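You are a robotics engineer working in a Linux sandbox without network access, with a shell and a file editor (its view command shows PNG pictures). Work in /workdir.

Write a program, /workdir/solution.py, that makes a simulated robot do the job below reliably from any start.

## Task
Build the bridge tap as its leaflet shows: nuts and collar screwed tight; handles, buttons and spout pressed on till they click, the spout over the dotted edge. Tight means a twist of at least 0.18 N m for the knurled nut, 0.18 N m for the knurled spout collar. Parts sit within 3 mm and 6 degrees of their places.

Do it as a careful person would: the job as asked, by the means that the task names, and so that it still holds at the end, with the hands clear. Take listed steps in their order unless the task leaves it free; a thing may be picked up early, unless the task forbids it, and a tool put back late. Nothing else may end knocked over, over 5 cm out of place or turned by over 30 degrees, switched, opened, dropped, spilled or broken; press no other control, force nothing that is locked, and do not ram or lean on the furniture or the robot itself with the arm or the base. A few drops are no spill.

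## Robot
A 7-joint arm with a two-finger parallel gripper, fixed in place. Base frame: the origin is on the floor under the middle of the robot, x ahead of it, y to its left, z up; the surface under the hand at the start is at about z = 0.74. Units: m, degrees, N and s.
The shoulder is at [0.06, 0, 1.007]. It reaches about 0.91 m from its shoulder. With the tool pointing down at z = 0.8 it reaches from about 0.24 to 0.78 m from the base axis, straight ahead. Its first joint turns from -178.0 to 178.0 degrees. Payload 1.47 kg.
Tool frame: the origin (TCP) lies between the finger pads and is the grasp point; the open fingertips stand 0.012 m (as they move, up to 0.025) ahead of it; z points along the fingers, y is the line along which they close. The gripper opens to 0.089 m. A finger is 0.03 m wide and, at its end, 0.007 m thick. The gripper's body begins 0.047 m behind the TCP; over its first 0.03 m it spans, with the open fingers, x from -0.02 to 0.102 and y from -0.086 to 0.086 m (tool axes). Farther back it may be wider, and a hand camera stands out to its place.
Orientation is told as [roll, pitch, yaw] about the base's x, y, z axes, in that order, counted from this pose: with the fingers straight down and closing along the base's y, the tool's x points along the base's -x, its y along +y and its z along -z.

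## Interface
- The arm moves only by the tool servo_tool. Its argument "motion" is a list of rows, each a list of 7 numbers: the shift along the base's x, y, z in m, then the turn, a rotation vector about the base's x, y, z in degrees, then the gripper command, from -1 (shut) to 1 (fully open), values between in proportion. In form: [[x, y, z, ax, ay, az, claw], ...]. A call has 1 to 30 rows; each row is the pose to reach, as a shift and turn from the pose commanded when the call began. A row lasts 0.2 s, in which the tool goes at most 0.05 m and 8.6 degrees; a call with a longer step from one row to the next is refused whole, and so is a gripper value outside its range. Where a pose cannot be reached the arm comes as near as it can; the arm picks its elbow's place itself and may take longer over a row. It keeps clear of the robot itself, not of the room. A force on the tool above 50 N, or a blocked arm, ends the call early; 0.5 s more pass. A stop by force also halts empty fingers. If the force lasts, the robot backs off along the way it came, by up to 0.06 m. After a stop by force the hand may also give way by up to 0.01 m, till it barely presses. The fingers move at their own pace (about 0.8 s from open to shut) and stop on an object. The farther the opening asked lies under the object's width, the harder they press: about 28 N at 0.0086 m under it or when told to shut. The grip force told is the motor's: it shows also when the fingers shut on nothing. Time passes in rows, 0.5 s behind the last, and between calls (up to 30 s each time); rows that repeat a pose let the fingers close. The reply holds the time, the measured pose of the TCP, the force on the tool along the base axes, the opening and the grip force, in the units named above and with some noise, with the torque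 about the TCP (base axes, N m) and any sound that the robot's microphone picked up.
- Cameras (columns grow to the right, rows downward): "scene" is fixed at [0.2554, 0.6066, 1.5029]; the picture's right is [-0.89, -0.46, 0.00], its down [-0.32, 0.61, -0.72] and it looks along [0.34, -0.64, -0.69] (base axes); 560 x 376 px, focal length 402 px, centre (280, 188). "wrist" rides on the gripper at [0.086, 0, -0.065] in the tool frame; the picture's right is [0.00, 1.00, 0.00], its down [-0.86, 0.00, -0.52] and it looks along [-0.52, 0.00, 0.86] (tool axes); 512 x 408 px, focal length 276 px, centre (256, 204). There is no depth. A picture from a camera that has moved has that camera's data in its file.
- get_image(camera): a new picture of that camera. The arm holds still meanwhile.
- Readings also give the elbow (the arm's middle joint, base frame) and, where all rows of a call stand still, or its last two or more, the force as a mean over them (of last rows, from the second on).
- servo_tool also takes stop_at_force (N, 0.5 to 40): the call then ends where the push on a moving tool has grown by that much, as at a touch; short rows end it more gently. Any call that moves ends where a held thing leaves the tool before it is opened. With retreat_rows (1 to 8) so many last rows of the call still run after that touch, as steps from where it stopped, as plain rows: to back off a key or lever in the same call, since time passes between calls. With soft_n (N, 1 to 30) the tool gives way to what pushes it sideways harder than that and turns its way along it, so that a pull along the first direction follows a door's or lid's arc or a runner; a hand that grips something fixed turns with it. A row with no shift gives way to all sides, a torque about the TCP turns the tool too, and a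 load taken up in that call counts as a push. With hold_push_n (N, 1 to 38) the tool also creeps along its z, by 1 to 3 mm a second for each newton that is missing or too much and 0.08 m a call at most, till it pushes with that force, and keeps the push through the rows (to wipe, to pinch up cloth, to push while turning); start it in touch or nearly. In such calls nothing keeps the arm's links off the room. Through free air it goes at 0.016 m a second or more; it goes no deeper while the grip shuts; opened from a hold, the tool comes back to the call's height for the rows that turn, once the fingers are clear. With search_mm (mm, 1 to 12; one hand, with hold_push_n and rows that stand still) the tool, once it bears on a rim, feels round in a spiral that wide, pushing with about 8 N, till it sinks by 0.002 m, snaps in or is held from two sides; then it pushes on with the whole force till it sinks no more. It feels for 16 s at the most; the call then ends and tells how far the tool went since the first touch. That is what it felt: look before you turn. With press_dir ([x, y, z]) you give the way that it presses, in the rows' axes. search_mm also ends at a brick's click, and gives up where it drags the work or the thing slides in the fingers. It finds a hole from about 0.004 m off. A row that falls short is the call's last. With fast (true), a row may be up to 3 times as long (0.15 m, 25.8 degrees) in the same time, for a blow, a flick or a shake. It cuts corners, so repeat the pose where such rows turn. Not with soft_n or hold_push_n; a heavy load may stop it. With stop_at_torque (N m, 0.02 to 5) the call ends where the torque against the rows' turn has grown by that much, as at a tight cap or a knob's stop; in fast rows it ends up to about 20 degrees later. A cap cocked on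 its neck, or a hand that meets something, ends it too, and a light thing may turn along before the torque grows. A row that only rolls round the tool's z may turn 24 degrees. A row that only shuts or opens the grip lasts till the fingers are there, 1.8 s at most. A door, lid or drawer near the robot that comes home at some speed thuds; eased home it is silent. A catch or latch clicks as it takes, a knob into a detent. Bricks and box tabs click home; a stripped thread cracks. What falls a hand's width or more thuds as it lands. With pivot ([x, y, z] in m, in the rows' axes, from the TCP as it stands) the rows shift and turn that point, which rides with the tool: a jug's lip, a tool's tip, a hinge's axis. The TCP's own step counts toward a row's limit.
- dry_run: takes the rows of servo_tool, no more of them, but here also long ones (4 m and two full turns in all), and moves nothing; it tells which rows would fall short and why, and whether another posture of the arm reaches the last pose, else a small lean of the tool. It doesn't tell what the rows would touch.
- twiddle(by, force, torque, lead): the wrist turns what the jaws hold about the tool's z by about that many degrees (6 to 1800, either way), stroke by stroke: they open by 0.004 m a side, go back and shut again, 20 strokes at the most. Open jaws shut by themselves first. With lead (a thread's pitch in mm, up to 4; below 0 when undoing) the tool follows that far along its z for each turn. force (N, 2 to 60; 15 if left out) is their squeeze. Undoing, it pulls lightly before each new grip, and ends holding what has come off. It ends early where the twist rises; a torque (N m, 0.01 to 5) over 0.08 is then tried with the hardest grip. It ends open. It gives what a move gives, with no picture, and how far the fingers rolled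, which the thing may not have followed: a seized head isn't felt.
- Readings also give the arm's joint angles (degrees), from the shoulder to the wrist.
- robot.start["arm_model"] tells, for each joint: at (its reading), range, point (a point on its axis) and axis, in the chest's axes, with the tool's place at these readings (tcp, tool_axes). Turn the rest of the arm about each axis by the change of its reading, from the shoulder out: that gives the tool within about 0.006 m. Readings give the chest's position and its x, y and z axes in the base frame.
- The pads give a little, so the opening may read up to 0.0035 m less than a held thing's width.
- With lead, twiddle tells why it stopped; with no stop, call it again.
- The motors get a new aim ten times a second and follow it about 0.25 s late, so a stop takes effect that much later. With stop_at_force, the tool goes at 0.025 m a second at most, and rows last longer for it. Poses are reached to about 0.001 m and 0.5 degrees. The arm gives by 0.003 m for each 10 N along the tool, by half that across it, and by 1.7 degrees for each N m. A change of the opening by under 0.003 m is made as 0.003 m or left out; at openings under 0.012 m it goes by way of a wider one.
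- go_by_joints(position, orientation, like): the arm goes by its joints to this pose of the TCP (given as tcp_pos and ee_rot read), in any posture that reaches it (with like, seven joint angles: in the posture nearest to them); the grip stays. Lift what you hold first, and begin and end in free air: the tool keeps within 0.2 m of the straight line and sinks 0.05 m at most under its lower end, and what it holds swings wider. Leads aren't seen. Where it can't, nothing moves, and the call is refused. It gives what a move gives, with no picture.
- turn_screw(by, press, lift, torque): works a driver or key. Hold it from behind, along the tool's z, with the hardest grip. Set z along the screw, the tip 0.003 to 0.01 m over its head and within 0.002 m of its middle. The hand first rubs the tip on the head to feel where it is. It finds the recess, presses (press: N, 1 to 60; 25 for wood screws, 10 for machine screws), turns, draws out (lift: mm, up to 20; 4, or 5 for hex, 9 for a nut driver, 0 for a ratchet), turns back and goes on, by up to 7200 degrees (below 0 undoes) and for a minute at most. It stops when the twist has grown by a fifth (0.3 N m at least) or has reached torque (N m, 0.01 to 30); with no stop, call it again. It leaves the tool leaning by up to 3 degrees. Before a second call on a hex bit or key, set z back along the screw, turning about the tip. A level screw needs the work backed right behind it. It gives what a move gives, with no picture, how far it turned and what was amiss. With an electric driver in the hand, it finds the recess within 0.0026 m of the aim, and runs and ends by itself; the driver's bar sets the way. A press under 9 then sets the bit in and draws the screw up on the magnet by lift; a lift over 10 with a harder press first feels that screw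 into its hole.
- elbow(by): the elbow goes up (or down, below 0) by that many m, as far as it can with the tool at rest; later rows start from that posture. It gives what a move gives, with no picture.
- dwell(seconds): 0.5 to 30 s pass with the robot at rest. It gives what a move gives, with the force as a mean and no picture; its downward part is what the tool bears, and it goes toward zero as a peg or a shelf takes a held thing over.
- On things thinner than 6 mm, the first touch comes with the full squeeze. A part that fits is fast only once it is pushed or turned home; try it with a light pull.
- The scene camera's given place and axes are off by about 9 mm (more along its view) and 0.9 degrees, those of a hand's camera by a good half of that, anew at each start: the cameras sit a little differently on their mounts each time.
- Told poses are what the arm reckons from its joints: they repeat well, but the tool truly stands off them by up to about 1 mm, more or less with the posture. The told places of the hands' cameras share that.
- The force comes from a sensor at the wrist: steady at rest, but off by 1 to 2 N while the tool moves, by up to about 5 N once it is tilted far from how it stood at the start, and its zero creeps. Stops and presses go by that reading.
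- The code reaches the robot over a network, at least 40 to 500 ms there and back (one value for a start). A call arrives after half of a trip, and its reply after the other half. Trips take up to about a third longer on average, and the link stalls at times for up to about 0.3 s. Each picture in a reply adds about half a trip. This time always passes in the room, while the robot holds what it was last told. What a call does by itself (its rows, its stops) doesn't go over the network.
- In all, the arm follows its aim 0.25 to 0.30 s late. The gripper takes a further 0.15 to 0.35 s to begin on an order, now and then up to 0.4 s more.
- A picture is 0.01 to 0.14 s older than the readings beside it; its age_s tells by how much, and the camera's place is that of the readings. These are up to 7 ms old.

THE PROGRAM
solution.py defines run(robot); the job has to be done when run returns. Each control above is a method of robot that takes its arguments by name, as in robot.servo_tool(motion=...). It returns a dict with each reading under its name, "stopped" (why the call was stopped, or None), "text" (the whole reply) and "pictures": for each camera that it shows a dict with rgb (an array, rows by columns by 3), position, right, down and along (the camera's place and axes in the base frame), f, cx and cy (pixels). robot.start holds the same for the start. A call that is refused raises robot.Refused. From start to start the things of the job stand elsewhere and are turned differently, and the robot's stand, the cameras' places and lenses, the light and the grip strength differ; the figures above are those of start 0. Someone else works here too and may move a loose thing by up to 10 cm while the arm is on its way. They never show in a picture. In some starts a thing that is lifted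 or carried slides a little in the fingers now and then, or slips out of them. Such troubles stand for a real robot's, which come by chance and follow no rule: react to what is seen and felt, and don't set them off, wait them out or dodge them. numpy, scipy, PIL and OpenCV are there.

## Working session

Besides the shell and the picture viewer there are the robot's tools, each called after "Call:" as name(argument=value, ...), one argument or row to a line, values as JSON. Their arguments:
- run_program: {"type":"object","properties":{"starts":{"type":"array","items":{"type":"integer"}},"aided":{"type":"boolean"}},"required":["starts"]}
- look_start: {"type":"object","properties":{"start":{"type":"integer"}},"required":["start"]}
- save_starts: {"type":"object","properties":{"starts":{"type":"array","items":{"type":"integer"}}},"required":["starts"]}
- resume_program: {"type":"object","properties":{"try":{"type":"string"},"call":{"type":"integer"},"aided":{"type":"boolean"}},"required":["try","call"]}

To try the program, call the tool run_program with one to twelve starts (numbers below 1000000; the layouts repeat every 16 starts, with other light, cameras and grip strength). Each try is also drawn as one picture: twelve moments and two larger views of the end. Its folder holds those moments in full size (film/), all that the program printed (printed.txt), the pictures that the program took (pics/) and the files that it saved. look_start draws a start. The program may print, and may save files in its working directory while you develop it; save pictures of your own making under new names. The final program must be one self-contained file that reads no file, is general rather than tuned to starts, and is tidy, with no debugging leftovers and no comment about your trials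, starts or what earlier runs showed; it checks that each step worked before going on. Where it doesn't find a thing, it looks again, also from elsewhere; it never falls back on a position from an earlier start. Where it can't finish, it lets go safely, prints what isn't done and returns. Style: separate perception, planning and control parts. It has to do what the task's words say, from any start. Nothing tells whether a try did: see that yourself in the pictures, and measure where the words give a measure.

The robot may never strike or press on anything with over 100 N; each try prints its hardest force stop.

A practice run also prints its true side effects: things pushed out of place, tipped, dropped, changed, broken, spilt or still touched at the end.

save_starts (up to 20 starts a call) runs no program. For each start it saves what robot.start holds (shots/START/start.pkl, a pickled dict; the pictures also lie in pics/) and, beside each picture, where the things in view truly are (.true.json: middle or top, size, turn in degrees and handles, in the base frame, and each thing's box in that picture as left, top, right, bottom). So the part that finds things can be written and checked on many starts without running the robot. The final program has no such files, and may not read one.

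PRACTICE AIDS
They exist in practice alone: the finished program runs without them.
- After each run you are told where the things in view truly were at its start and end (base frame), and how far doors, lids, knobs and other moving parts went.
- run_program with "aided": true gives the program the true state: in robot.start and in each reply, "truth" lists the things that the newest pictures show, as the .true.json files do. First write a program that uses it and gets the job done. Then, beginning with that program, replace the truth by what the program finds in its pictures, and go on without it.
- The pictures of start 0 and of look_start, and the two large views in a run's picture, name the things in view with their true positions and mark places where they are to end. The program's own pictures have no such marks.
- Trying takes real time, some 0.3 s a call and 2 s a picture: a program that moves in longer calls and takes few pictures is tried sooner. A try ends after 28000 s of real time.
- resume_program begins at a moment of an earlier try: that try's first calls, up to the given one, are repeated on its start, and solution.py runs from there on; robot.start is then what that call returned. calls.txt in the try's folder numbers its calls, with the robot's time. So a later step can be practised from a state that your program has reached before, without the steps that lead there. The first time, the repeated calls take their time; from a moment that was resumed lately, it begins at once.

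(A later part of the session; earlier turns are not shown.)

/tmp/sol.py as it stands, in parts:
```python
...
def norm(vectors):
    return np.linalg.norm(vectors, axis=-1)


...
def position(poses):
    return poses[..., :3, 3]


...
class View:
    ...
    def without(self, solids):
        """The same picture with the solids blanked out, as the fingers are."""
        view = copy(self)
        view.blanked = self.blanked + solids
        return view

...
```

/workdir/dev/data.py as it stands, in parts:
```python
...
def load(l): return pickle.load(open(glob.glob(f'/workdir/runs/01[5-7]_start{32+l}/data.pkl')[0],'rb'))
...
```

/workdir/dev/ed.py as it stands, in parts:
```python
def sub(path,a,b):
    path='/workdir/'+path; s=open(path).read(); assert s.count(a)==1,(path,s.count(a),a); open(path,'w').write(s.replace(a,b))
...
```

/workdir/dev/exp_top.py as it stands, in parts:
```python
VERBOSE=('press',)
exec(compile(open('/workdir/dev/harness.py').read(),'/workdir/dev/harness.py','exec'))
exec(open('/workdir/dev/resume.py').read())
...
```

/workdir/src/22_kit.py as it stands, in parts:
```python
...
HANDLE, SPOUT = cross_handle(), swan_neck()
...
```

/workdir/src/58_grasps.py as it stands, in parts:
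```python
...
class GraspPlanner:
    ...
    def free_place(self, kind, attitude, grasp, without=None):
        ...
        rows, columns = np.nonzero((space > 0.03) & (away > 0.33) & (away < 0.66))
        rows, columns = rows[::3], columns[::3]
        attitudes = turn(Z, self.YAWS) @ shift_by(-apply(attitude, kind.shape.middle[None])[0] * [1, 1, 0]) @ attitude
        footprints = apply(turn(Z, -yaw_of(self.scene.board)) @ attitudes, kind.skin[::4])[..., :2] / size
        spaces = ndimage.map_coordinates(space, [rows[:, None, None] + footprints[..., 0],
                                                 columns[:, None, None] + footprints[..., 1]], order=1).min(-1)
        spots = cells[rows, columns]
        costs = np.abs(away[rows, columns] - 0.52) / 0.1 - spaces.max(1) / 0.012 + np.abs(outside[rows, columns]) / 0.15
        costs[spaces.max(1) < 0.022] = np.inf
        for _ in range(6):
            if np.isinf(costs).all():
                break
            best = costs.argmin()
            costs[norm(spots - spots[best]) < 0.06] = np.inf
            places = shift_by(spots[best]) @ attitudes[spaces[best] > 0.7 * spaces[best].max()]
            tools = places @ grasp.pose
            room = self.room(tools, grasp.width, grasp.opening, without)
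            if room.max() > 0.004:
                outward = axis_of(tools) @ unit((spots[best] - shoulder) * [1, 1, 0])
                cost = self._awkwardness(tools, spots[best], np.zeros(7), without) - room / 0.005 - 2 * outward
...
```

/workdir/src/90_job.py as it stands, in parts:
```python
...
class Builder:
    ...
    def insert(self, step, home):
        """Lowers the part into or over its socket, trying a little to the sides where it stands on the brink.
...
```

Call:
run_program(
  starts=[240,241,243,245,246,247,249,251],
  aided=false,
)

```text
start 240: the program ran to its end; ended at 2468 s after 1058 calls; force stops 0; side effects: none; picture: runs/039_start240/film.png
truly, at the start (base frame, m): valve seat middle [0.549, 0.146, 0.757], turned -179.0 degrees; red tap cartridge middle [0.799, -0.166, 0.758], turned 110.0 degrees; valve shroud middle [0.545, 0.048, 0.765], turned 19.0 degrees; valve seat middle [0.727, -0.039, 0.757], turned -33.0 degrees; blue tap cartridge middle [0.589, 0.36, 0.752], turned 178.0 degrees; valve shroud middle [0.554, -0.292, 0.765], turned 172.0 degrees; spout bush middle [0.76, 0.092, 0.758], turned -122.0 degrees; knurled nut middle [0.674, 0.127, 0.758], turned 166.0 degrees; cross handle middle [0.645, 0.215, 0.766], turned -90.0 degrees; red index button middle [0.66, -0.416, 0.76], turned 18.0 degrees; knurled nut middle [0.535, -0.375, 0.758], turned -111.0 degrees; cross handle middle [0.669, -0.318, 0.766], turned 162.0 degrees; blue index button middle [0.563, 0.274, 0.76], turned -131.0 degrees; knurled spout collar middle [0.598, 0.135, 0.762], turned -175.0 degrees; swan neck spout middle [0.728, -0.315, 0.863], turned 0.0 degrees
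truly, at the end (base frame, m): valve shroud middle [0.641, 0.04, 0.865], turned 9.0 degrees; valve shroud middle [0.64, -0.14, 0.865], turned 180.0 degrees; cross handle middle [0.64, 0.04, 0.896], turned -90.0 degrees; red index button middle [0.64, 0.04, 0.912], turned -177.0 degrees; cross handle middle [0.64, -0.14, 0.896], turned 0.0 degrees; blue index button middle [0.64, -0.14, 0.912], turned -175.0 degrees; knurled spout collar middle [0.64, -0.05, 0.876], turned -166.0 degrees; swan neck spout middle [0.585, -0.051, 0.955], turned -90.0 degrees; tap body middle [0.64, -0.05, 0.814], turned -90.0 degrees; tap kit board middle [0.64, -0.05, 0.808], turned -90.0 degrees; tap leaflet middle [0.915, -0.025, 0.873], turned -91.0 degrees
mounted: valve seat (red side)
mounted: valve seat (blue side)
mounted: red cartridge (red side)
mounted: blue cartridge (blue side)
mounted: knurled nut (red side)
mounted: knurled nut (blue side)
mounted: valve shroud (red side)
mounted: valve shroud (blue side)
mounted: cross handle (red side)
mounted: cross handle (blue side)
mounted: red button (red side)
mounted: blue button (blue side)
mounted: spout bush (middle)
mounted: spout collar (middle)
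mounted: spout (middle)

start 241: the program ran to its end; ended at 2413 s after 1119 calls; force stops 0; side effects: none; picture: runs/039_start241/film.png
truly, at the start (base frame, m): valve seat middle [0.546, -0.067, 0.757], turned 135.0 degrees; red tap cartridge middle [0.801, -0.084, 0.76], turned -45.0 degrees; valve shroud middle [0.502, 0.252, 0.761], turned 147.0 degrees; valve seat middle [0.739, -0.002, 0.757], turned -97.0 degrees; blue tap cartridge middle [0.674, 0.223, 0.779], turned -4.0 degrees; valve shroud middle [0.567, -0.321, 0.765], turned 23.0 degrees; spout bush middle [0.762, 0.099, 0.758], turned -126.0 degrees; knurled nut middle [0.518, 0.047, 0.758], turned 59.0 degrees; cross handle middle [0.644, 0.31, 0.766], turned -142.0 degrees; red index button middle [0.686, -0.41, 0.76], turned -68.0 degrees; knurled nut middle [0.568, -0.403, 0.758], turned 93.0 degrees; cross handle middle [0.606, -0.242, 0.766], turned 64.0 degrees; blue index button middle [0.517, 0.108, 0.76], turned -165.0 degrees; knurled spout collar middle [0.725, 0.225, 0.762], turned -90.0 degrees; swan neck spout middle [0.728, -0.315, 0.863], turned 0.0 degrees; tap body middle [0.64, -0.05, 0.814], turned -90.0 degrees
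truly, at the end (base frame, m): valve shroud middle [0.641, 0.04, 0.865], turned 2.0 degrees; valve shroud middle [0.641, -0.141, 0.865], turned 34.0 degrees; cross handle middle [0.64, -0.14, 0.896], turned 179.0 degrees; red index button middle [0.641, 0.04, 0.912], turned 127.0 degrees; cross handle middle [0.641, 0.04, 0.896], turned 92.0 degrees; blue index button middle [0.64, -0.14, 0.912], turned 139.0 degrees; knurled spout collar middle [0.641, -0.05, 0.876], turned -167.0 degrees; swan neck spout middle [0.586, -0.05, 0.955], turned -90.0 degrees; tap body middle [0.641, -0.05, 0.814], turned -90.0 degrees; tap kit board middle [0.64, -0.05, 0.808], turned -90.0 degrees; tap leaflet middle [0.913, -0.048, 0.873], turned -93.0 degrees
trying again, as the valve seat does not show where it was
mounted: valve seat (red side)
mounted: valve seat (blue side)
mounted: red cartridge (red side)
mounted: blue cartridge (blue side)
mounted: knurled nut (red side)
mounted: knurled nut (blue side)
mounted: valve shroud (red side)
mounted: valve shroud (blue side)
mounted: cross handle (red side)
mounted: cross handle (blue side)
mounted: red button (red side)
trying again, as the blue button has slipped in the fingers
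mounted: blue button (blue side)
mounted: spout bush (middle)
mounted: spout collar (middle)
mounted: spout (middle)

start 243: the program ran to its end; ended at 2073 s after 1136 calls; force stops 0; side effects: none; picture: runs/039_start243/film.png
truly, at the start (base frame, m): valve seat middle [0.575, 0.159, 0.757], turned 147.0 degrees; red tap cartridge middle [0.735, -0.084, 0.779], turned 119.0 degrees; valve shroud middle [0.525, -0.138, 0.765], turned -104.0 degrees; valve seat middle [0.687, -0.345, 0.757], turned -177.0 degrees; blue tap cartridge middle [0.47, 0.127, 0.752], turned 90.0 degrees; valve shroud middle [0.564, -0.229, 0.765], turned 149.0 degrees; spout bush middle [0.785, 0.208, 0.746], turned 34.0 degrees; knurled nut middle [0.507, 0.249, 0.755], turned -79.0 degrees; cross handle middle [0.651, 0.183, 0.766], turned -15.0 degrees; red index button middle [0.593, -0.417, 0.76], turned 92.0 degrees; knurled nut middle [0.509, -0.398, 0.756], turned -51.0 degrees; cross handle middle [0.585, -0.308, 0.766], turned 76.0 degrees; blue index button middle [0.66, 0.285, 0.76], turned -90.0 degrees; knurled spout collar middle [0.576, 0.345, 0.757], turned -4.0 degrees; swan neck spout middle [0.728, -0.315, 0.863], turned 0.0 degrees; tap body middle [0.64, -0.05, 0.814], turned -90.0 degrees
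truly, at the end (base frame, m): valve shroud middle [0.639, 0.039, 0.865], turned -84.0 degrees; valve shroud middle [0.64, -0.141, 0.865], turned 161.0 degrees; cross handle middle [0.64, -0.14, 0.896], turned -1.0 degrees; red index button middle [0.64, 0.04, 0.912], turned 138.0 degrees; cross handle middle [0.64, 0.04, 0.896], turned 92.0 degrees; blue index button middle [0.64, -0.14, 0.912], turned -133.0 degrees; knurled spout collar middle [0.64, -0.05, 0.876], turned -45.0 degrees; swan neck spout middle [0.585, -0.051, 0.955], turned -90.0 degrees; tap body middle [0.64, -0.05, 0.814], turned -90.0 degrees; tap kit board middle [0.64, -0.05, 0.808], turned -90.0 degrees; tap leaflet middle [0.916, -0.131, 0.873], turned -96.0 degrees
trying again, as the valve seat does not show where it was
mounted: valve seat (red side)
mounted: valve seat (blue side)
mounted: red cartridge (red side)
mounted: blue cartridge (blue side)
mounted: knurled nut (red side)
mounted: knurled nut (blue side)
mounted: valve shroud (red side)
mounted: valve shroud (blue side)
mounted: cross handle (red side)
mounted: cross handle (blue side)
mounted: red button (red side)
mounted: blue button (blue side)
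mounted: spout bush (middle)
mounted: spout collar (middle)
mounted: spout (middle)

start 245: the program ran to its end; ended at 2160 s after 1063 calls; force stops 0; side effects: none; picture: runs/039_start245/film.png
truly, at the start (base frame, m): valve seat middle [0.555, -0.039, 0.757], turned -94.0 degrees; red tap cartridge middle [0.555, -0.426, 0.779], turned -120.0 degrees; valve shroud middle [0.503, -0.101, 0.762], turned -40.0 degrees; valve seat middle [0.556, -0.208, 0.757], turned -179.0 degrees; blue tap cartridge middle [0.644, -0.059, 0.779], turned -111.0 degrees; valve shroud middle [0.763, -0.399, 0.765], turned 11.0 degrees; spout bush middle [0.736, -0.109, 0.758], turned 46.0 degrees; knurled nut middle [0.587, 0.101, 0.758], turned -128.0 degrees; cross handle middle [0.645, 0.015, 0.766], turned -90.0 degrees; red index button middle [0.524, -0.353, 0.76], turned 89.0 degrees; knurled nut middle [0.52, -0.571, 0.758], turned 167.0 degrees; cross handle middle [0.665, -0.491, 0.766], turned 115.0 degrees; blue index button middle [0.66, 0.085, 0.76], turned -90.0 degrees; knurled spout collar middle [0.725, 0.025, 0.762], turned -90.0 degrees; swan neck spout middle [0.728, -0.515, 0.863], turned 0.0 degrees
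truly, at the end (base frame, m): valve shroud middle [0.639, -0.161, 0.865], turned -35.0 degrees; valve shroud middle [0.64, -0.341, 0.865], turned 18.0 degrees; cross handle middle [0.64, -0.16, 0.896], turned -88.0 degrees; red index button middle [0.64, -0.16, 0.912], turned 99.0 degrees; cross handle middle [0.64, -0.34, 0.896], turned 1.0 degrees; blue index button middle [0.64, -0.34, 0.912], turned -124.0 degrees; knurled spout collar middle [0.64, -0.25, 0.876], turned -109.0 degrees; swan neck spout middle [0.585, -0.25, 0.955], turned -90.0 degrees; tap body middle [0.64, -0.25, 0.814], turned -90.0 degrees; tap kit board middle [0.64, -0.25, 0.808], turned -90.0 degrees; tap leaflet middle [0.928, -0.309, 0.873], turned -92.0 degrees
mounted: valve seat (red side)
mounted: valve seat (blue side)
mounted: red cartridge (red side)
mounted: blue cartridge (blue side)
mounted: knurled nut (red side)
mounted: knurled nut (blue side)
mounted: valve shroud (red side)
mounted: valve shroud (blue side)
mounted: cross handle (red side)
mounted: cross handle (blue side)
mounted: red button (red side)
mounted: blue button (blue side)
mounted: spout bush (middle)
mounted: spout collar (middle)
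trying again, as a move fell short: out of reach
mounted: spout (middle)

start 246: the program ran to its end; ended at 2126 s after 1039 calls; force stops 0; side effects: none; picture: runs/039_start246/film.png
truly, at the start (base frame, m): valve seat middle [0.682, 0.141, 0.757], turned -106.0 degrees; red tap cartridge middle [0.566, -0.268, 0.779], turned -157.0 degrees; valve shroud middle [0.529, 0.05, 0.765], turned 45.0 degrees; valve seat middle [0.724, -0.066, 0.757], turned -9.0 degrees; blue tap cartridge middle [0.518, 0.178, 0.779], turned 134.0 degrees; valve shroud middle [0.789, -0.111, 0.753], turned 5.0 degrees; spout bush middle [0.738, 0.206, 0.758], turned 135.0 degrees; knurled nut middle [0.509, 0.269, 0.756], turned -8.0 degrees; cross handle middle [0.516, -0.054, 0.766], turned -69.0 degrees; red index button middle [0.544, -0.378, 0.76], turned -36.0 degrees; knurled nut middle [0.603, -0.426, 0.756], turned -44.0 degrees; cross handle middle [0.645, -0.315, 0.766], turned -90.0 degrees; blue index button middle [0.605, 0.114, 0.76], turned -71.0 degrees; knurled spout collar middle [0.64, 0.332, 0.757], turned -133.0 degrees; swan neck spout middle [0.728, -0.315, 0.863], turned 0.0 degrees; tap body middle [0.64, -0.05, 0.814], turned -90.0 degrees
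truly, at the end (base frame, m): valve shroud middle [0.641, 0.041, 0.865], turned -30.0 degrees; valve shroud middle [0.64, -0.14, 0.865], turned 8.0 degrees; cross handle middle [0.64, 0.04, 0.896], turned 0.0 degrees; red index button middle [0.64, 0.04, 0.912], turned 6.0 degrees; cross handle middle [0.64, -0.14, 0.896], turned -89.0 degrees; knurled spout collar middle [0.64, -0.05, 0.876], turned 169.0 degrees; swan neck spout middle [0.585, -0.05, 0.955], turned -90.0 degrees; tap body middle [0.64, -0.05, 0.814], turned -90.0 degrees; tap kit board middle [0.64, -0.05, 0.808], turned -90.0 degrees; tap leaflet middle [0.931, -0.05, 0.873], turned -90.0 degrees
mounted: valve seat (red side)
mounted: valve seat (blue side)
mounted: red cartridge (red side)
mounted: blue cartridge (blue side)
mounted: knurled nut (red side)
mounted: knurled nut (blue side)
trying again, as the valve shroud does not show where it was
mounted: valve shroud (red side)
mounted: valve shroud (blue side)
mounted: cross handle (red side)
mounted: cross handle (blue side)
mounted: red button (red side)
mounted: blue button (blue side)
mounted: spout bush (middle)
mounted: spout collar (middle)
mounted: spout (middle)

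start 247: the program ran to its end; ended at 2285 s after 1156 calls; force stops 0; side effects: none; picture: runs/039_start247/film.png
truly, at the start (base frame, m): valve seat middle [0.476, -0.268, 0.757], turned 83.0 degrees; red tap cartridge middle [0.273, -0.605, 0.779], turned 24.0 degrees; valve shroud middle [0.537, -0.346, 0.765], turned -72.0 degrees; valve seat middle [0.34, -0.63, 0.757], turned -39.0 degrees; blue tap cartridge middle [0.655, -0.132, 0.752], turned 136.0 degrees; valve shroud middle [0.559, -0.521, 0.765], turned -34.0 degrees; spout bush middle [0.575, -0.452, 0.758], turned -110.0 degrees; knurled nut middle [0.584, -0.209, 0.758], turned 135.0 degrees; cross handle middle [0.608, -0.304, 0.766], turned -135.0 degrees; red index button middle [0.232, -0.447, 0.748], turned -166.0 degrees; knurled nut middle [0.13, -0.732, 0.756], turned 109.0 degrees; cross handle middle [0.233, -0.679, 0.766], turned -135.0 degrees; blue index button middle [0.525, -0.138, 0.748], turned -11.0 degrees; knurled spout collar middle [0.672, -0.354, 0.762], turned -135.0 degrees; swan neck spout middle [0.292, -0.738, 0.863], turned -45.0 degrees; tap body middle [0.417, -0.488, 0.814], turned -135.0 degrees
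truly, at the end (base frame, m): valve shroud middle [0.48, -0.424, 0.865], turned -90.0 degrees; valve shroud middle [0.353, -0.551, 0.865], turned 80.0 degrees; cross handle middle [0.481, -0.424, 0.896], turned -135.0 degrees; red index button middle [0.481, -0.424, 0.912], turned -80.0 degrees; cross handle middle [0.353, -0.551, 0.896], turned -134.0 degrees; blue index button middle [0.353, -0.551, 0.912], turned 27.0 degrees; knurled spout collar middle [0.417, -0.487, 0.876], turned -121.0 degrees; swan neck spout middle [0.378, -0.448, 0.955], turned -135.0 degrees; tap body middle [0.417, -0.487, 0.814], turned -135.0 degrees; tap kit board middle [0.417, -0.488, 0.808], turned -135.0 degrees; tap leaflet middle [0.624, -0.676, 0.873], turned -134.0 degrees
mounted: valve seat (red side)
mounted: valve seat (blue side)
mounted: red cartridge (red side)
mounted: blue cartridge (blue side)
mounted: knurled nut (red side)
mounted: knurled nut (blue side)
mounted: valve shroud (red side)
mounted: valve shroud (blue side)
mounted: cross handle (red side)
mounted: cross handle (blue side)
mounted: red button (red side)
mounted: blue button (blue side)
mounted: spout bush (middle)
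mounted: spout collar (middle)
mounted: spout (middle)

start 249: the program ran to its end; ended at 2324 s after 1201 calls; force stops 0; side effects: wt bush on the floor; picture: runs/039_start249/film.png
truly, at the start (base frame, m): valve seat middle [0.521, -0.116, 0.757], turned 119.0 degrees; red tap cartridge middle [0.551, -0.3, 0.779], turned 171.0 degrees; valve shroud middle [0.5, 0.24, 0.761], turned -100.0 degrees; valve seat middle [0.565, -0.18, 0.757], turned -90.0 degrees; blue tap cartridge middle [0.54, 0.027, 0.779], turned 99.0 degrees; valve shroud middle [0.748, -0.101, 0.765], turned -178.0 degrees; spout bush middle [0.797, 0.121, 0.746], turned -130.0 degrees; knurled nut middle [0.665, 0.26, 0.758], turned -52.0 degrees; cross handle middle [0.542, 0.119, 0.766], turned 7.0 degrees; red index button middle [0.437, -0.332, 0.749], turned 19.0 degrees; knurled nut middle [0.59, -0.35, 0.758], turned -14.0 degrees; cross handle middle [0.642, -0.197, 0.766], turned 33.0 degrees; blue index button middle [0.664, 0.191, 0.76], turned 123.0 degrees; knurled spout collar middle [0.594, 0.243, 0.762], turned -57.0 degrees; swan neck spout middle [0.728, -0.265, 0.863], turned 0.0 degrees
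truly, at the end (base frame, m): valve shroud middle [0.638, 0.09, 0.865], turned -89.0 degrees; valve shroud middle [0.639, -0.091, 0.865], turned 166.0 degrees; cross handle middle [0.638, 0.09, 0.896], turned 1.0 degrees; red index button middle [0.638, 0.09, 0.912], turned -22.0 degrees; cross handle middle [0.639, -0.09, 0.896], turned 1.0 degrees; blue index button middle [0.639, -0.09, 0.912], turned 97.0 degrees; knurled spout collar middle [0.594, 0.243, 0.762], turned -57.0 degrees; swan neck spout middle [0.728, -0.265, 0.863], turned 0.0 degrees; tap body middle [0.639, 0.0, 0.814], turned -90.0 degrees; tap kit board middle [0.64, 0.0, 0.808], turned -90.0 degrees
mounted: valve seat (red side)
mounted: valve seat (blue side)
mounted: red cartridge (red side)
mounted: blue cartridge (blue side)
trying again, as the knurled nut won't go on
mounted: knurled nut (red side)
mounted: knurled nut (blue side)
mounted: valve shroud (red side)
mounted: valve shroud (blue side)
mounted: cross handle (red side)
mounted: cross handle (blue side)
mounted: red button (red side)
mounted: blue button (blue side)
trying again, as a move fell short: stopped in row 12: the held thing left the tool; the commanded pose is now the measured one
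trying again, as the spout bush is not in the fingers as it should be
stopped, as no spout bush is to be found; not done: spout bush (middle), spout collar (middle), spout (middle)

start 251: the program ran to its end; ended at 2536 s after 1440 calls; force stops 0; side effects: none; picture: runs/039_start251/film.png
truly, at the start (base frame, m): valve seat middle [0.545, 0.087, 0.745], turned -157.0 degrees; red tap cartridge middle [0.636, -0.298, 0.779], turned -156.0 degrees; valve shroud middle [0.688, 0.073, 0.765], turned 20.0 degrees; valve seat middle [0.639, -0.256, 0.757], turned 175.0 degrees; blue tap cartridge middle [0.582, 0.262, 0.779], turned 153.0 degrees; valve shroud middle [0.839, -0.229, 0.753], turned 105.0 degrees; spout bush middle [0.75, 0.114, 0.758], turned 131.0 degrees; knurled nut middle [0.581, -0.071, 0.758], turned -165.0 degrees; cross handle middle [0.695, 0.165, 0.766], turned -90.0 degrees; red index button middle [0.585, -0.42, 0.76], turned 93.0 degrees; knurled nut middle [0.642, -0.478, 0.755], turned -138.0 degrees; cross handle middle [0.607, -0.362, 0.766], turned 1.0 degrees; blue index button middle [0.507, 0.156, 0.749], turned -96.0 degrees; knurled spout collar middle [0.554, 0.033, 0.758], turned -82.0 degrees; swan neck spout middle [0.778, -0.365, 0.863], turned 0.0 degrees
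truly, at the end (base frame, m): valve shroud middle [0.69, -0.191, 0.865], turned -46.0 degrees; valve shroud middle [0.691, -0.009, 0.865], turned 120.0 degrees; cross handle middle [0.69, -0.01, 0.896], turned -90.0 degrees; red index button middle [0.69, -0.01, 0.912], turned 138.0 degrees; cross handle middle [0.69, -0.19, 0.896], turned 1.0 degrees; blue index button middle [0.69, -0.19, 0.912], turned -149.0 degrees; knurled spout collar middle [0.69, -0.1, 0.876], turned -43.0 degrees; swan neck spout middle [0.635, -0.1, 0.955], turned -90.0 degrees; tap body middle [0.69, -0.1, 0.814], turned -90.0 degrees; tap kit board middle [0.69, -0.1, 0.808], turned -90.0 degrees; tap leaflet middle [0.975, -0.1, 0.873], turned -90.0 degrees
mounted: valve seat (red side)
mounted: valve seat (blue side)
mounted: red cartridge (red side)
mounted: blue cartridge (blue side)
mounted: knurled nut (red side)
mounted: knurled nut (blue side)
mounted: valve shroud (red side)
mounted: valve shroud (blue side)
mounted: cross handle (red side)
mounted: cross handle (blue side)
mounted: red button (red side)
mounted: blue button (blue side)
mounted: spout bush (middle)
trying again, as a move fell short: the held thing left the tool; the commanded pose is now the measured one
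trying again, as the spout collar is not in the fingers as it should be
mounted: spout collar (middle)
mounted: spout (middle)
```

```bash
cd /workdir; ls runs/039_start249 | head; grep -n -E "left the tool|thud|heard" runs/039_start249/calls.txt | cut -c1-260 | tail -20; head -c 1200 runs/039_start249/calls.txt
```

```text
calls.txt
film
film.png
pics
printed.txt
solution.py
1 2.5 s servo_tool
2 4.2 s go_by_joints
3 5.7 s servo_tool
4 6.7 s servo_tool
5 7.0 s get_image
6 8.9 s go_by_joints
7 10.3 s servo_tool
8 10.7 s get_image
9 12.5 s go_by_joints
10 14.1 s servo_tool
11 14.3 s get_image
12 17.5 s go_by_joints
13 18.9 s servo_tool
14 19.2 s get_image
15 20.9 s go_by_joints
16 22.4 s servo_tool
17 22.7 s get_image
18 24.4 s go_by_joints
19 25.8 s servo_tool
20 26.1 s get_image
21 27.8 s go_by_joints
22 29.4 s go_by_joints
23 30.9 s servo_tool
24 31.1 s get_image
25 33.9 s go_by_joints
26 36.1 s servo_tool
27 36.4 s get_image
28 39.5 s go_by_joints
29 41.0 s servo_tool
30 41.3 s get_image
31 44.3 s go_by_joints
32 45.7 s servo_tool
33 46.0 s get_image
34 49.0 s go_by_joints
35 50.5 s servo_tool
36 50.8 s get_image
37 52.8 s go_by_joints
38 54.2 s servo_tool
39 54.5 s get_image
40 57.4 s go_by_joints
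41 58.9 s servo_tool
42 59.2 s get_image
43 61.0 s go_by_joints
44 62.5 s servo_tool
45 62.8 s get_image
46 64.7 s go_by_joints
47 66.2 s servo_tool
48 66.5 s get_image
49 98.2 s go_by_joints
50 99.8 s go_by_joints
51 101.2 s servo_tool
52 101.5 s get_image
53 102.8 s go_by_joints
54 105.7 s go_by_joints
55 107.1 s servo_tool
56 107.4 s get_image
57 110.4 s
```

View /workdir/runs/039_start249/film.png

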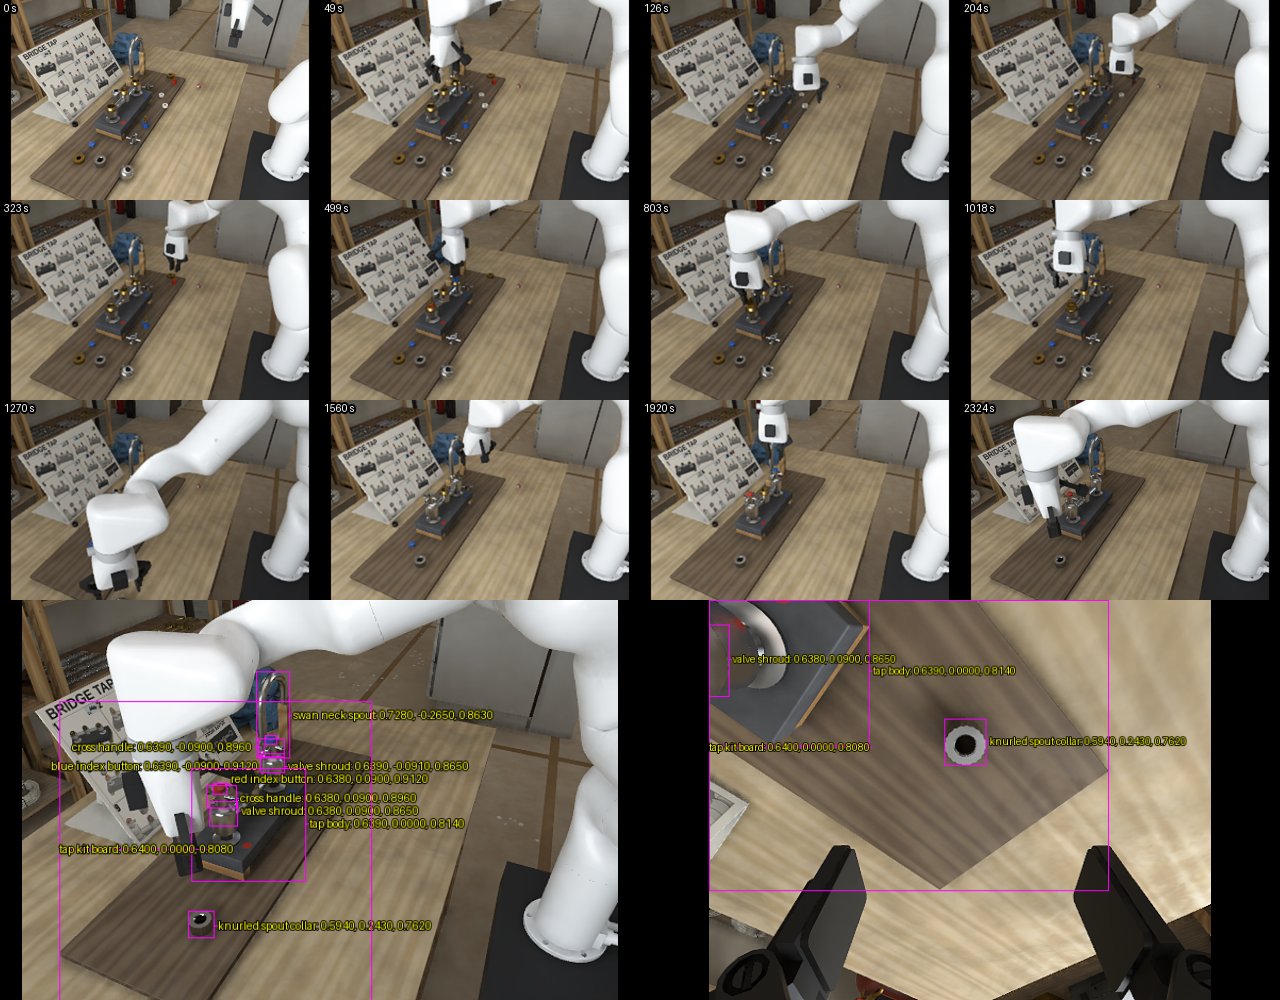

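```bash
cd /workdir; ls runs/039_start249/pics | grep png | wc -l; ls runs/039_start249/pics | grep png | tail -75 | tr '\n' ' '; echo; cat runs/039_start249/pics/$(ls runs/039_start249/pics | grep json | tail -1); echo; awk '$1>=960' runs/039_start249/calls.txt | awk '{printf "%s:%s:%s ", $1,$2,substr($4,1,3)}' | cut -c1-2600; cat mont.py
```

```text
184
366_wrist.png 377_wrist.png 384_wrist.png 527_wrist.png 530_wrist.png 533_wrist.png 537_wrist.png 547_wrist.png 552_wrist.png 572_wrist.png 575_wrist.png 579_wrist.png 582_wrist.png 586_wrist.png 590_wrist.png 600_wrist.png 607_wrist.png 623_wrist.png 626_wrist.png 632_wrist.png 635_wrist.png 639_wrist.png 643_wrist.png 653_wrist.png 664_wrist.png 668_wrist.png 671_wrist.png 675_wrist.png 685_wrist.png 690_wrist.png 708_wrist.png 711_wrist.png 714_wrist.png 719_wrist.png 723_wrist.png 728_wrist.png 738_wrist.png 744_wrist.png 761_wrist.png 764_wrist.png 769_wrist.png 774_wrist.png 779_wrist.png 785_wrist.png 795_wrist.png 800_wrist.png 820_wrist.png 826_wrist.png 831_wrist.png 837_wrist.png 846_wrist.png 851_wrist.png 873_wrist.png 876_wrist.png 879_wrist.png 882_wrist.png 885_wrist.png 889_wrist.png 892_wrist.png 896_wrist.png 900_wrist.png 904_wrist.png 908_wrist.png 911_wrist.png 914_wrist.png 920_wrist.png 931_wrist.png 945_wrist.png 948_wrist.png 952_wrist.png 956_wrist.png 966_wrist.png 970_wrist.png 993_wrist.png 998_wrist.png 
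{"position": [0.7368, 0.2337, 0.8939], "right": [0.5026, -0.8644, -0.0016], "down": [-0.7401, -0.4313, 0.5159], "along": [-0.4467, -0.2581, -0.8567], "f": 275.9, "cx": 256.0, "cy": 204.0, "age_s": 0.125}
960:1896.0:ser 961:1897.6:ser 962:1900.9:ser 963:1902.5:ser 964:1904.2:ser 965:1905.8:ser 966:1908.4:ser 967:1910.5:ser 968:1912.3:ser 969:1914.2:ser 970:1916.0:ser 971:1917.7:ser 972:1920.1:ser 973:1922.7:go_ 974:1925.0:go_ 975:1927.3:ser 976:1929.0:ser 977:1929.3:get 978:1931.1:go_ 979:1932.6:go_ 980:1933.8:go_ 981:1935.2:ser 982:1935.5:get 983:1936.9:go_ 984:1938.6:go_ 985:1940.3:go_ 986:1941.8:ser 987:1942.1:get 988:1955.0:ser 989:1958.6:go_ 990:1962.2:go_ 991:1963.4:go_ 992:1964.8:ser 993:1965.1:get 994:1967.1:ser 995:1968.7:ser 996:1970.4:ser 997:1973.4:ser 998:1975.1:ser 999:1976.8:ser 1000:1978.4:ser 1001:1980.1:ser 1002:1981.5:ser 1003:1981.8:get 1004:1985.0:ser 1005:1989.0:go_ 1006:1991.5:go_ 1007:1994.0:go_ 1008:1995.4:go_ 1009:1996.9:ser 1010:2000.1:ser 1011:2002.2:ser 1012:2003.6:ser 1013:2006.1:ser 1014:2007.4:go_ 1015:2008.9:ser 1016:2010.5:ser 1017:2010.8:get 1018:2013.8:go_ 1019:2015.3:ser 1020:2015.6:get 1021:2018.3:go_ 1022:2019.7:ser 1023:2020.0:get 1024:2023.4:go_ 1025:2024.9:ser 1026:2025.2:get 1027:2028.3:go_ 1028:2029.7:ser 1029:2030.0:get 1030:2032.7:go_ 1031:2034.1:ser 1032:2034.4:get 1033:2037.3:ser 1034:2040.1:go_ 1035:2041.6:ser 1036:2041.9:get 1037:2043.8:ser 1038:2045.5:ser 1039:2047.2:ser 1040:2050.2:ser 1041:2051.9:ser 1042:2053.5:ser 1043:2055.2:ser 1044:2056.8:ser 1045:2058.3:ser 1046:2058.6:get 1047:2061.8:ser 1048:2064.1:go_ 1049:2067.9:ser 1050:2069.3:ser 1051:2071.6:ser 1052:2073.3:go_ 1053:2074.9:go_ 1054:2076.5:go_ 1055:2077.9:ser 1056:2080.2:ser 1057:2080.5:get 1058:2084.0:go_ 1059:2085.4:ser 1060:2085.8:get 1061:2088.7:go_ 1062:2090.1:ser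 1063:2090.4:get 1064:2101.4:go_ 1065:2103.0:go_ 1066:2104.5:ser 1067:2104.8:get 1068:2109.3:go_ 1069:2110.8:ser 1070:2111.1:get 1071:2114.1:go_ 1072:2115.5:ser 1073:2115.8:get 1074:2119.1:go_ 1075:2121.4:ser 1076:2121.7:get 1077:2124.2:go_ 1078:2126.4:ser 1079:2126.7:get 1080:2129.3:go_ 1081:2131.6:ser 1082:2131.8:get 1083:2133.8:go_ 1084:2135.3:ser 1085:2135.6:get 1086:2138.1:go_ 1087:2140.3:ser 1088:2140.6:get 1089:2142.3:go_ 1090:2144.6:go_ 1091:2146.9:ser 1092:2147.2:get 1093:2149.6:go_ 1094:2151.8:ser 1095:2152.2:get 1096:2153.9:go_ 1097:2155.4:ser 1098:2155.7:get 1099:2157.4:go_ 1100:2158.9:ser 1101:2159.2:get 1102:2161.6:go_ 1103:2163.8:go_ 1104:2165.1:go_ 1105:2166.6:ser 1106:2166.9:get 1107:2169.6:go_ 1108:2172.1:go_ 1109:2173.8:go_ 1110:2175.9:go_ 1111:2177.4:ser 1112:2177.7:get 1113:2180.5:go_ 1114:2183.0:go_ 1115:2185.4:go_ 1116:2187.8:go_ 1117:2189.2:go_ 1118:2190.6:ser 1119:2190.9:get 1120:2192.4:go_ 1121:2194.0:go_ 1122:2195.5:go_ 1123:2197.0:ser 1124:2197.3:get 
import sys,cv2,numpy as np
def montage(files,out,cols,scale=1.0,crop=None):
    ims=[]
    for f in files:
        im=cv2.imread(f)
        if crop: im=im[crop[1]:crop[3],crop[0]:crop[2]]
        im=cv2.resize(im,None,fx=scale,fy=scale,interpolation=cv2.INTER_CUBIC)
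        cv2.putText(im,'/'.join(f.split('/')[-3:]),(3,12),0,0.4,(0,255,255),1)
        ims.append(im)
    h=max(i.shape[0] for i in ims);w=max(i.shape[1] for i in ims)
    rows=(len(ims)+cols-1)//cols
    M=np.zeros((rows*h,cols*w,3),np.uint8)
    for k,i in enumerate(ims): M[k//cols*h:k//cols*h+i.shape[0],k%cols*w:k%cols*w+i.shape[1]]=i
    cv2.imwrite(out,M)
if __name__=='__main__':
    montage(sys.argv[4:],sys.argv[1],int(sys.argv[2]),float(sys.argv[3]))
```

```bash
cd /workdir; P=runs/039_start249/pics; ls $P | grep png | sort -n | tail -62 | tr '\n' ' '; echo; grep -c get_image runs/039_start249/calls.txt; python3 - <<'E'
import glob,json,re
fs=sorted(glob.glob('/workdir/runs/039_start249/pics/*_wrist.png'),key=lambda f:int(re.findall(r'(\d+)_wrist',f)[0]))
calls=[l.split() for l in open('/workdir/runs/039_start249/calls.txt') if 'get_image' in l]
print(len(fs),len(calls))
off=len(fs)-len(calls)
for f,c in zip(fs[off:],calls):
    if 970<int(c[0])<1075: print(f.split('/')[-1],c[:2],json.load(open(f[:-3]+'json'))['position'])
E
```

```text
948_wrist.png 952_wrist.png 956_wrist.png 966_wrist.png 970_wrist.png 993_wrist.png 998_wrist.png 1003_wrist.png 1007_wrist.png 1017_wrist.png 1022_wrist.png 1042_wrist.png 1047_wrist.png 1052_wrist.png 1058_wrist.png 1068_wrist.png 1082_wrist.png 1085_wrist.png 1088_wrist.png 1092_wrist.png 1095_wrist.png 1098_wrist.png 1102_wrist.png 1112_wrist.png 1124_wrist.png 1127_wrist.png 1130_wrist.png 1134_wrist.png 1137_wrist.png 1140_wrist.png 1143_wrist.png 1146_wrist.png 1150_wrist.png 1153_wrist.png 1156_wrist.png 1160_wrist.png 1163_wrist.png 1166_wrist.png 1169_wrist.png 1174_wrist.png 1180_wrist.png 1187_wrist.png 1192_wrist.png 1196_wrist.png 1202_wrist.png 1209_wrist.png 1214_wrist.png 1220_wrist.png 1224_wrist.png 1228_wrist.png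 1231_wrist.png 1234_wrist.png 1237_wrist.png 1240_wrist.png 1243_wrist.png 1246_wrist.png 1249_wrist.png 1252_wrist.png 1256_wrist.png 1261_wrist.png 1264_wrist.png 1267_wrist.png 
182
183 182
1042_wrist.png ['977', '1929.3'] [0.8401, 0.095, 0.895]
1047_wrist.png ['982', '1935.5'] [0.751, 0.1658, 0.8898]
1052_wrist.png ['987', '1942.1'] [0.7304, 0.0534, 0.8727]
1058_wrist.png ['993', '1965.1'] [0.7011, 0.1719, 0.8696]
1068_wrist.png ['1003', '1981.8'] [0.7068, 0.1698, 0.8202]
1082_wrist.png ['1017', '2010.8'] [0.5289, -0.3911, 0.8811]
1085_wrist.png ['1020', '2015.6'] [0.529, -0.2704, 0.8808]
1088_wrist.png ['1023', '2020.0'] [0.4261, -0.257, 0.8813]
1092_wrist.png ['1026', '2025.2'] [0.437, -0.2771, 0.841]
1095_wrist.png ['1029', '2030.0'] [0.5235, -0.299, 0.841]
1098_wrist.png ['1032', '2034.4'] [0.5002, -0.3851, 0.8417]
1102_wrist.png ['1036', '2041.9'] [0.347, -0.3568, 0.8566]
1112_wrist.png ['1046', '2058.6'] [0.3605, -0.3537, 0.809]
1124_wrist.png ['1057', '2080.5'] [0.6229, 0.0588, 1.0459]
1127_wrist.png ['1060', '2085.8'] [0.4914, 0.2359, 1.0157]
1130_wrist.png ['1063', '2090.4'] [0.3729, 0.0822, 1.015]
1134_wrist.png ['1067', '2104.8'] [0.5295, 0.0285, 1.093]
1137_wrist.png ['1070', '2111.1'] [0.7495, 0.0002, 1.0933]
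1140_wrist.png ['1073', '2115.8'] [0.6381, -0.1913, 1.0556]
```

```bash
cd /workdir; P=runs/039_start249/pics; python3 mont.py /tmp/m.png 4 0.75 $P/1047_wrist.png $P/1068_wrist.png $P/1085_wrist.png $P/1102_wrist.png $P/1112_wrist.png $P/1124_wrist.png $P/1127_wrist.png $P/1130_wrist.png; cat $P/1112_wrist.json; grep -h -E "left the tool" runs/03[0-8]*/log.txt | grep -v trying | cut -c1-150 | sort | awk '{print $2,$3,$4,$5,$6}' | sort | uniq -c
```

```text
{"position": [0.3605, -0.3537, 0.809], "right": [-0.209, 0.9778, -0.0181], "down": [0.6753, 0.1577, 0.7205], "along": [0.7073, 0.1383, -0.6933], "f": 275.9, "cx": 256.0, "cy": 204.0, "age_s": 0.103}      1 1397s hover_over(valve shroud (red side))
      1 1759s hover_over(blue button (blue side))
      1 1983s hover_over(red button (red side))
      1 2216s hover_over(spout (middle)) !! the
      1 2250s hover_over(spout (middle)) !! a
      1 2502s hover_over(spout (middle)) !! a
      1 340s put_down([ 460.6 -341. 740.1]
      1 376s hover_over(red cartridge (red side))
      1 944s hover_over(knurled nut (blue side))
     14 go_by_joints the held thing left
      1 servo_tool stopped in row 6:
      2 servo_tool stopped in row 8:
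```

View /tmp/m.png

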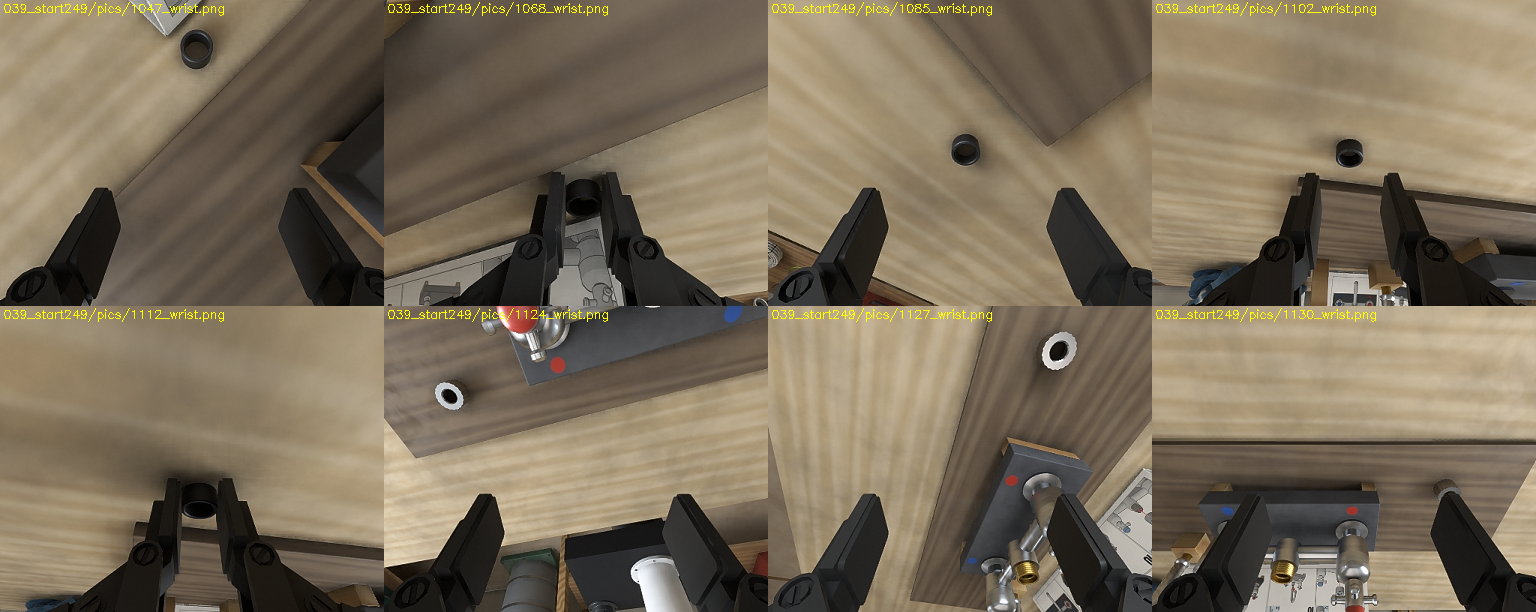

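```bash
cd /workdir; cat dev/t_plan2.py; cat dev/t_plan.py | head -40; cat dev/ed.py; grep -n "free_place" src/*.py
```

```text
"plans every pick of every layout with Builder.restand's order of planners"
from t_plan import *
for l in map(int,sys.argv[1:]):
    d,sc=scene_of(l); kin=Kinematics(d['start']); P=Pathfinder(kin,sc); G=[GraspPlanner(P)]+[GraspPlanner(P,(0.005,),m) for m in(.0005,-.001)]; J=np.zeros(7); out=[]; sp=sc.loose[0]
    class B: scene=sc
    for st in LEAFLET[:-1]:
        p=[p for p in sc.loose if p.kind is st.kind][0]; msg=''
        for it in range(6):
            g=G[0].upright(p,st.tips*MM,J) if p.stands else None
            if g:
                if G[0].mounting_pose(sc.body@st.place@shift(z=st.drop),st.kind.period,g,st.above_home(st.brink)+.04-st.drop,J) is None: msg+=' NOMOUNT'
                break
            for n,pl in enumerate([g.restanding for g in G]+[G[1].dragging]):
                r=pl(p)
                if r: break
                h=Builder.hindrance(B,p,pl)
                if h: break
            if not r and not h: msg+=' FAIL'; break
            if not r:
                r=next(filter(None,(g.restanding(h) for g in G)),None); msg+=' H%d(%s%s)'%(n,h.kind.name,'' if r else ' STUCK')
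                if not r: break
                h.pose=r[1]; continue
            msg+=' %d'%n
            if n==3: p.pose=shift_by(r[1])@p.pose; continue
            pl=r[1]; tl=tilt_of(pl); rt=0 if tl<20 else 90 if abs(tl-90)<20 else tl
            pl=placed_at(turn_by(unit(np.cross(axis_of(pl),Z)+1e-9*X)*(tl-rt))@pl,position(pl)); p.pose=shift(z=-gap_under(st.kind,pl[None],sc.ground())[0])@pl
        else: msg+=' LOOP'
        if msg.replace(' 0',''): out.append(st.kind.name+msg)
        sc.loose.remove(p); sc.mounted.append(Part(st.kind,st.place))
    m=''
    for it in range(3):
        g=G[0].slanted(sp,sc.body@LEAFLET[-1].place)
        if g: m+='ok%.0f'%lean_of(g.pose); break
        r=G[0].restanding(sp); m+='r'
        if not r: m+='FAIL'; break
        sp.pose=r[1]
    print(l,out,m,flush=True)
from base import *
import os
TIPS={SEAT:5.5,RED_CARTRIDGE:32,BLUE_CARTRIDGE:32,NUT:2,SHROUD:3,HANDLE:23,RED_BUTTON:6,BLUE_BUTTON:6,BUSH:6,COLLAR:8}
def scene_of(l):
    d,cam=calibrated(l); V=views(d,cam,'high'); sc=Scene(); sc.body=d['body']; sc.map_fixtures(V); sc.unknown_below=0; f=f'/workdir/v/parts{l}.pkl'
    if not os.path.exists(f):
        out=[]
        for i,t in enumerate(d['parts']):
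            k=KIND[t['name']]; W=[v for v,s in zip(views(d,cam,f'close {i} '),[s for s in d['shots'] if s['tag'].startswith(f'close {i} ')]) if truth_at(s,t)]
            if len(W)<2:
                c=np.array(t['centre']); W=sorted([View(s,cam,s['tool'],s['opening']) for s in d['shots'] if truth_at(s,t)],key=lambda v:norm(position(v.pose)-c)); W=[v for v in W if v.shows(c[None],sc.fixtures())[0]][:3]
            p=Part(k,recognise(k,W,np.array(t['centre']),sc.ground())[0]); sc.refine(p,W); out.append((t['name'],p.pose,t['tilt']))
        pickle.dump(out,open(f,'wb'))
    for n,P,t in pickle.load(open(f,'rb')): sc.loose.append(Part(KIND[n],P)); sc.loose[-1].true_tilt=t
    return d,sc
if __name__=='__main__':
  for l in map(int,sys.argv[1:]):
    d,sc=scene_of(l); kin=Kinematics(d['start']); gp=GraspPlanner(Pathfinder(kin,sc)); J=np.zeros(7); print('layout',l)
    for k in SMALL_KINDS:
        for p in [p for p in sc.loose if p.kind is k]:
            t0=time.time(); msg=''
            for it in range(4):
                g=gp.upright(p,TIPS[k]*MM,J) if p.stands else None
                if g: msg+=' direct'+' TIGHT'*bool(g.opening-g.width<.01); break
                msg+=' [tilt %.0f R %.2f'%(tilt_of(p.pose),norm((p.middle-kin.shoulder)[:2])); r=gp.restanding(p)
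                if r is None and sc.loose[0].kind is SPOUT and sc.loose[0].pose[2,3]>0: msg+=' SPOUT AWAY'; r=gp.restanding(sc.loose[0]); msg+=str(r and (position(inverse(sc.board)@r[1]).round(2),lean_of(r[0].pose).round(),position(r[0].pose))); sc.loose[0].pose=r[1]; r=gp.restanding(p)
                if r is None: msg+=' FAIL]'; break
                g,pl=r; loc=apply(inverse(g.pose),k.shape.middle[None])[0]
                msg+=' w%.0f gap%.0f pick %.0f place %.0f ->%.0f aloft %.0f mid(%.0f,%.0f)]'%(g.width*1e3,(g.opening-g.width)*1e3,180-tilt_of(p.pose@g.pose),180-tilt_of(pl@g.pose),tilt_of(pl),gap_under(k,pl[None],sc.ground())[0]*1e3,loc[0]*1e3,(tip_reach(g.width)-loc[2])*1e3)
                tl=tilt_of(pl); rt=0 if tl<20 else 90 if abs(tl-90)<20 else tl
                pl=placed_at(turn_by(unit(np.cross(axis_of(pl),Z)+1e-9*X)*(tl-rt))@pl,position(pl)); p.pose=shift(z=-gap_under(k,pl[None],sc.ground())[0])@pl
            if 'AWAY' in msg or 'FAIL' in msg or time.time()-t0>3: print('  ',k.name,'(%.0f)'%p.true_tilt,msg,'%.1fs'%(time.time()-t0))
            sc.loose.remove(p)
    t0=time.time(); p=sc.loose[0];  pl=sc.body@shift(z=.095)@turn(Z,180)
    sc.mounted=[Part(HANDLE,shift(0,y*MM,.138)) for y in(90,-90)]+[Part(COLLAR,shift(z=.114))]
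    g=gp.slanted(p,pl); print('   spout',None if g is None else (position(g.pose)+axis_of(g.pose)*.02,axis_of(g.pose),g.pose[:3,0]),'%.1fs'%(time.time()-t0))
def sub(path,a,b):
    path='/workdir/'+path; s=open(path).read(); assert s.count(a)==1,(path,s.count(a),a); open(path,'w').write(s.replace(a,b))
def between(path,a,b,new):
    "replace from the start of a up to (not including) b"
    path='/workdir/'+path; s=open(path).read(); assert s.count(a)==1,(path,s.count(a),a); i=s.index(a); j=s.index(b,i+1) if b else len(s); open(path,'w').write(s[:i]+new+s[j:])
src/58_grasps.py:200:                place = self.free_place(part.kind, attitude, grasp, part)
src/58_grasps.py:225:    def free_place(self, kind, attitude, grasp, without=None):
src/90_job.py:135:            place = grasps.free_place(held.kind, shift(z=aloft - lowest) @ attitude, grasp) if aloft < 0.02 else None
```

```bash
cd /workdir; cat > /tmp/e.py <<'E'
import sys; sys.path.insert(0,'/workdir/dev')
from ed import *
sub('dev/t_plan2.py',"            msg+=' %d'%n\n","            msg+=' %d'%n; D+=[round(float(norm(position(r[1])-p.middle))*100)] if n<3 else []\n")
sub('dev/t_plan2.py',"out=[]; sp=","out=[]; D=[]; sp=")
sub('dev/t_plan2.py',"print(l,out,m,flush=True)","print(l,out,m,D,flush=True)")
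E
python3 /tmp/e.py; cd dev; export OMP_NUM_THREADS=1; (timeout 560 python3 t_plan2.py 0 1 2 3 4 5 6 7 > /tmp/a0.txt 2>&1 &) ; timeout 560 python3 t_plan2.py 8 9 10 11 12 13 14 15 > /tmp/a1.txt 2>&1; sleep 5; cat /tmp/a0.txt /tmp/a1.txt
```

```text
0 [] ok30 [58, 1, 13, 21, 76]
1 [] ok45 [43, 1, 8, 23]
2 [] ok45 [37]
3 [] ok30 [22, 21, 10, 8, 62, 67]
4 ['cross handle H0(spout) 0'] ok45 [33, 62, 49, 10, 49]
5 [] ok30 [74, 28, 62, 48]
6 [] ok45 [7, 77, 55, 67]
7 [] ok45 [23, 65, 21, 43, 33, 1, 5, 1]
8 ['valve shroud H0(spout) 0'] ok30 [42, 24, 69, 26]
9 [] ok30 [9, 64, 55]
10 ['knurled nut H3(spout) 3 0', 'red button 1'] ok30 [36, 23, 76, 64, 55]
11 [] ok45 [26, 38, 33, 38, 29]
12 ['valve shroud H0(spout) 0'] ok30 [47, 53, 35]
13 [] ok30 [22, 65]
14 ['cross handle H0(spout) 0'] ok45 [10, 35, 34]
15 ['red cartridge H0(spout) 0'] ok45 [67, 34, 17, 47, 1, 31]
```

```bash
cd /workdir; cat > /tmp/e.py <<'E'
import sys; sys.path.insert(0,'/workdir/dev')
from ed import *
sub('src/58_grasps.py',"""        costs[spaces.max(1) < 0.022] = np.inf
""","""        costs[spaces.max(1) < 0.022] = np.inf
        if without and not without.stands and kind is not SPOUT:      # it could roll, so it is not carried far
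            costs += norm(spots - without.middle) / 0.15
""")
E
python3 /tmp/e.py; cd dev; export OMP_NUM_THREADS=1; (timeout 560 python3 t_plan2.py 0 1 2 3 4 5 6 7 > /tmp/a0.txt 2>&1 &) ; timeout 560 python3 t_plan2.py 8 9 10 11 12 13 14 15 > /tmp/a1.txt 2>&1; sleep 8; cat /tmp/a0.txt /tmp/a1.txt
```

```text
0 [] ok30 [35, 1, 13, 21, 76]
1 [] ok45 [35, 2, 8, 23]
2 [] ok45 [37]
3 [] ok30 [22, 9, 6, 6, 62, 11]
4 ['cross handle H0(spout) 0'] ok45 [33, 62, 33, 10, 1]
5 [] ok30 [74, 5, 62, 48]
6 [] ok45 [5, 18, 55, 10]
7 [] ok45 [23, 7, 21, 43, 2, 1, 3, 3]
8 ['valve shroud H0(spout) 0'] ok30 [42, 24, 36, 26]
9 [] ok30 [9, 3, 55]
10 ['knurled nut H3(spout) 3 0', 'red button 1'] ok30 [36, 23, 76, 64, 55]
11 [] ok45 [23, 38, 33, 2, 4]
12 ['valve shroud H0(spout) 0'] ok30 [47, 4, 35]
13 [] ok30 [4, 65]
14 ['cross handle H0(spout) 0'] ok45 [10, 24, 34]
15 ['red cartridge H0(spout) 0'] ok45 [67, 6, 17, 2, 1, 21]
```

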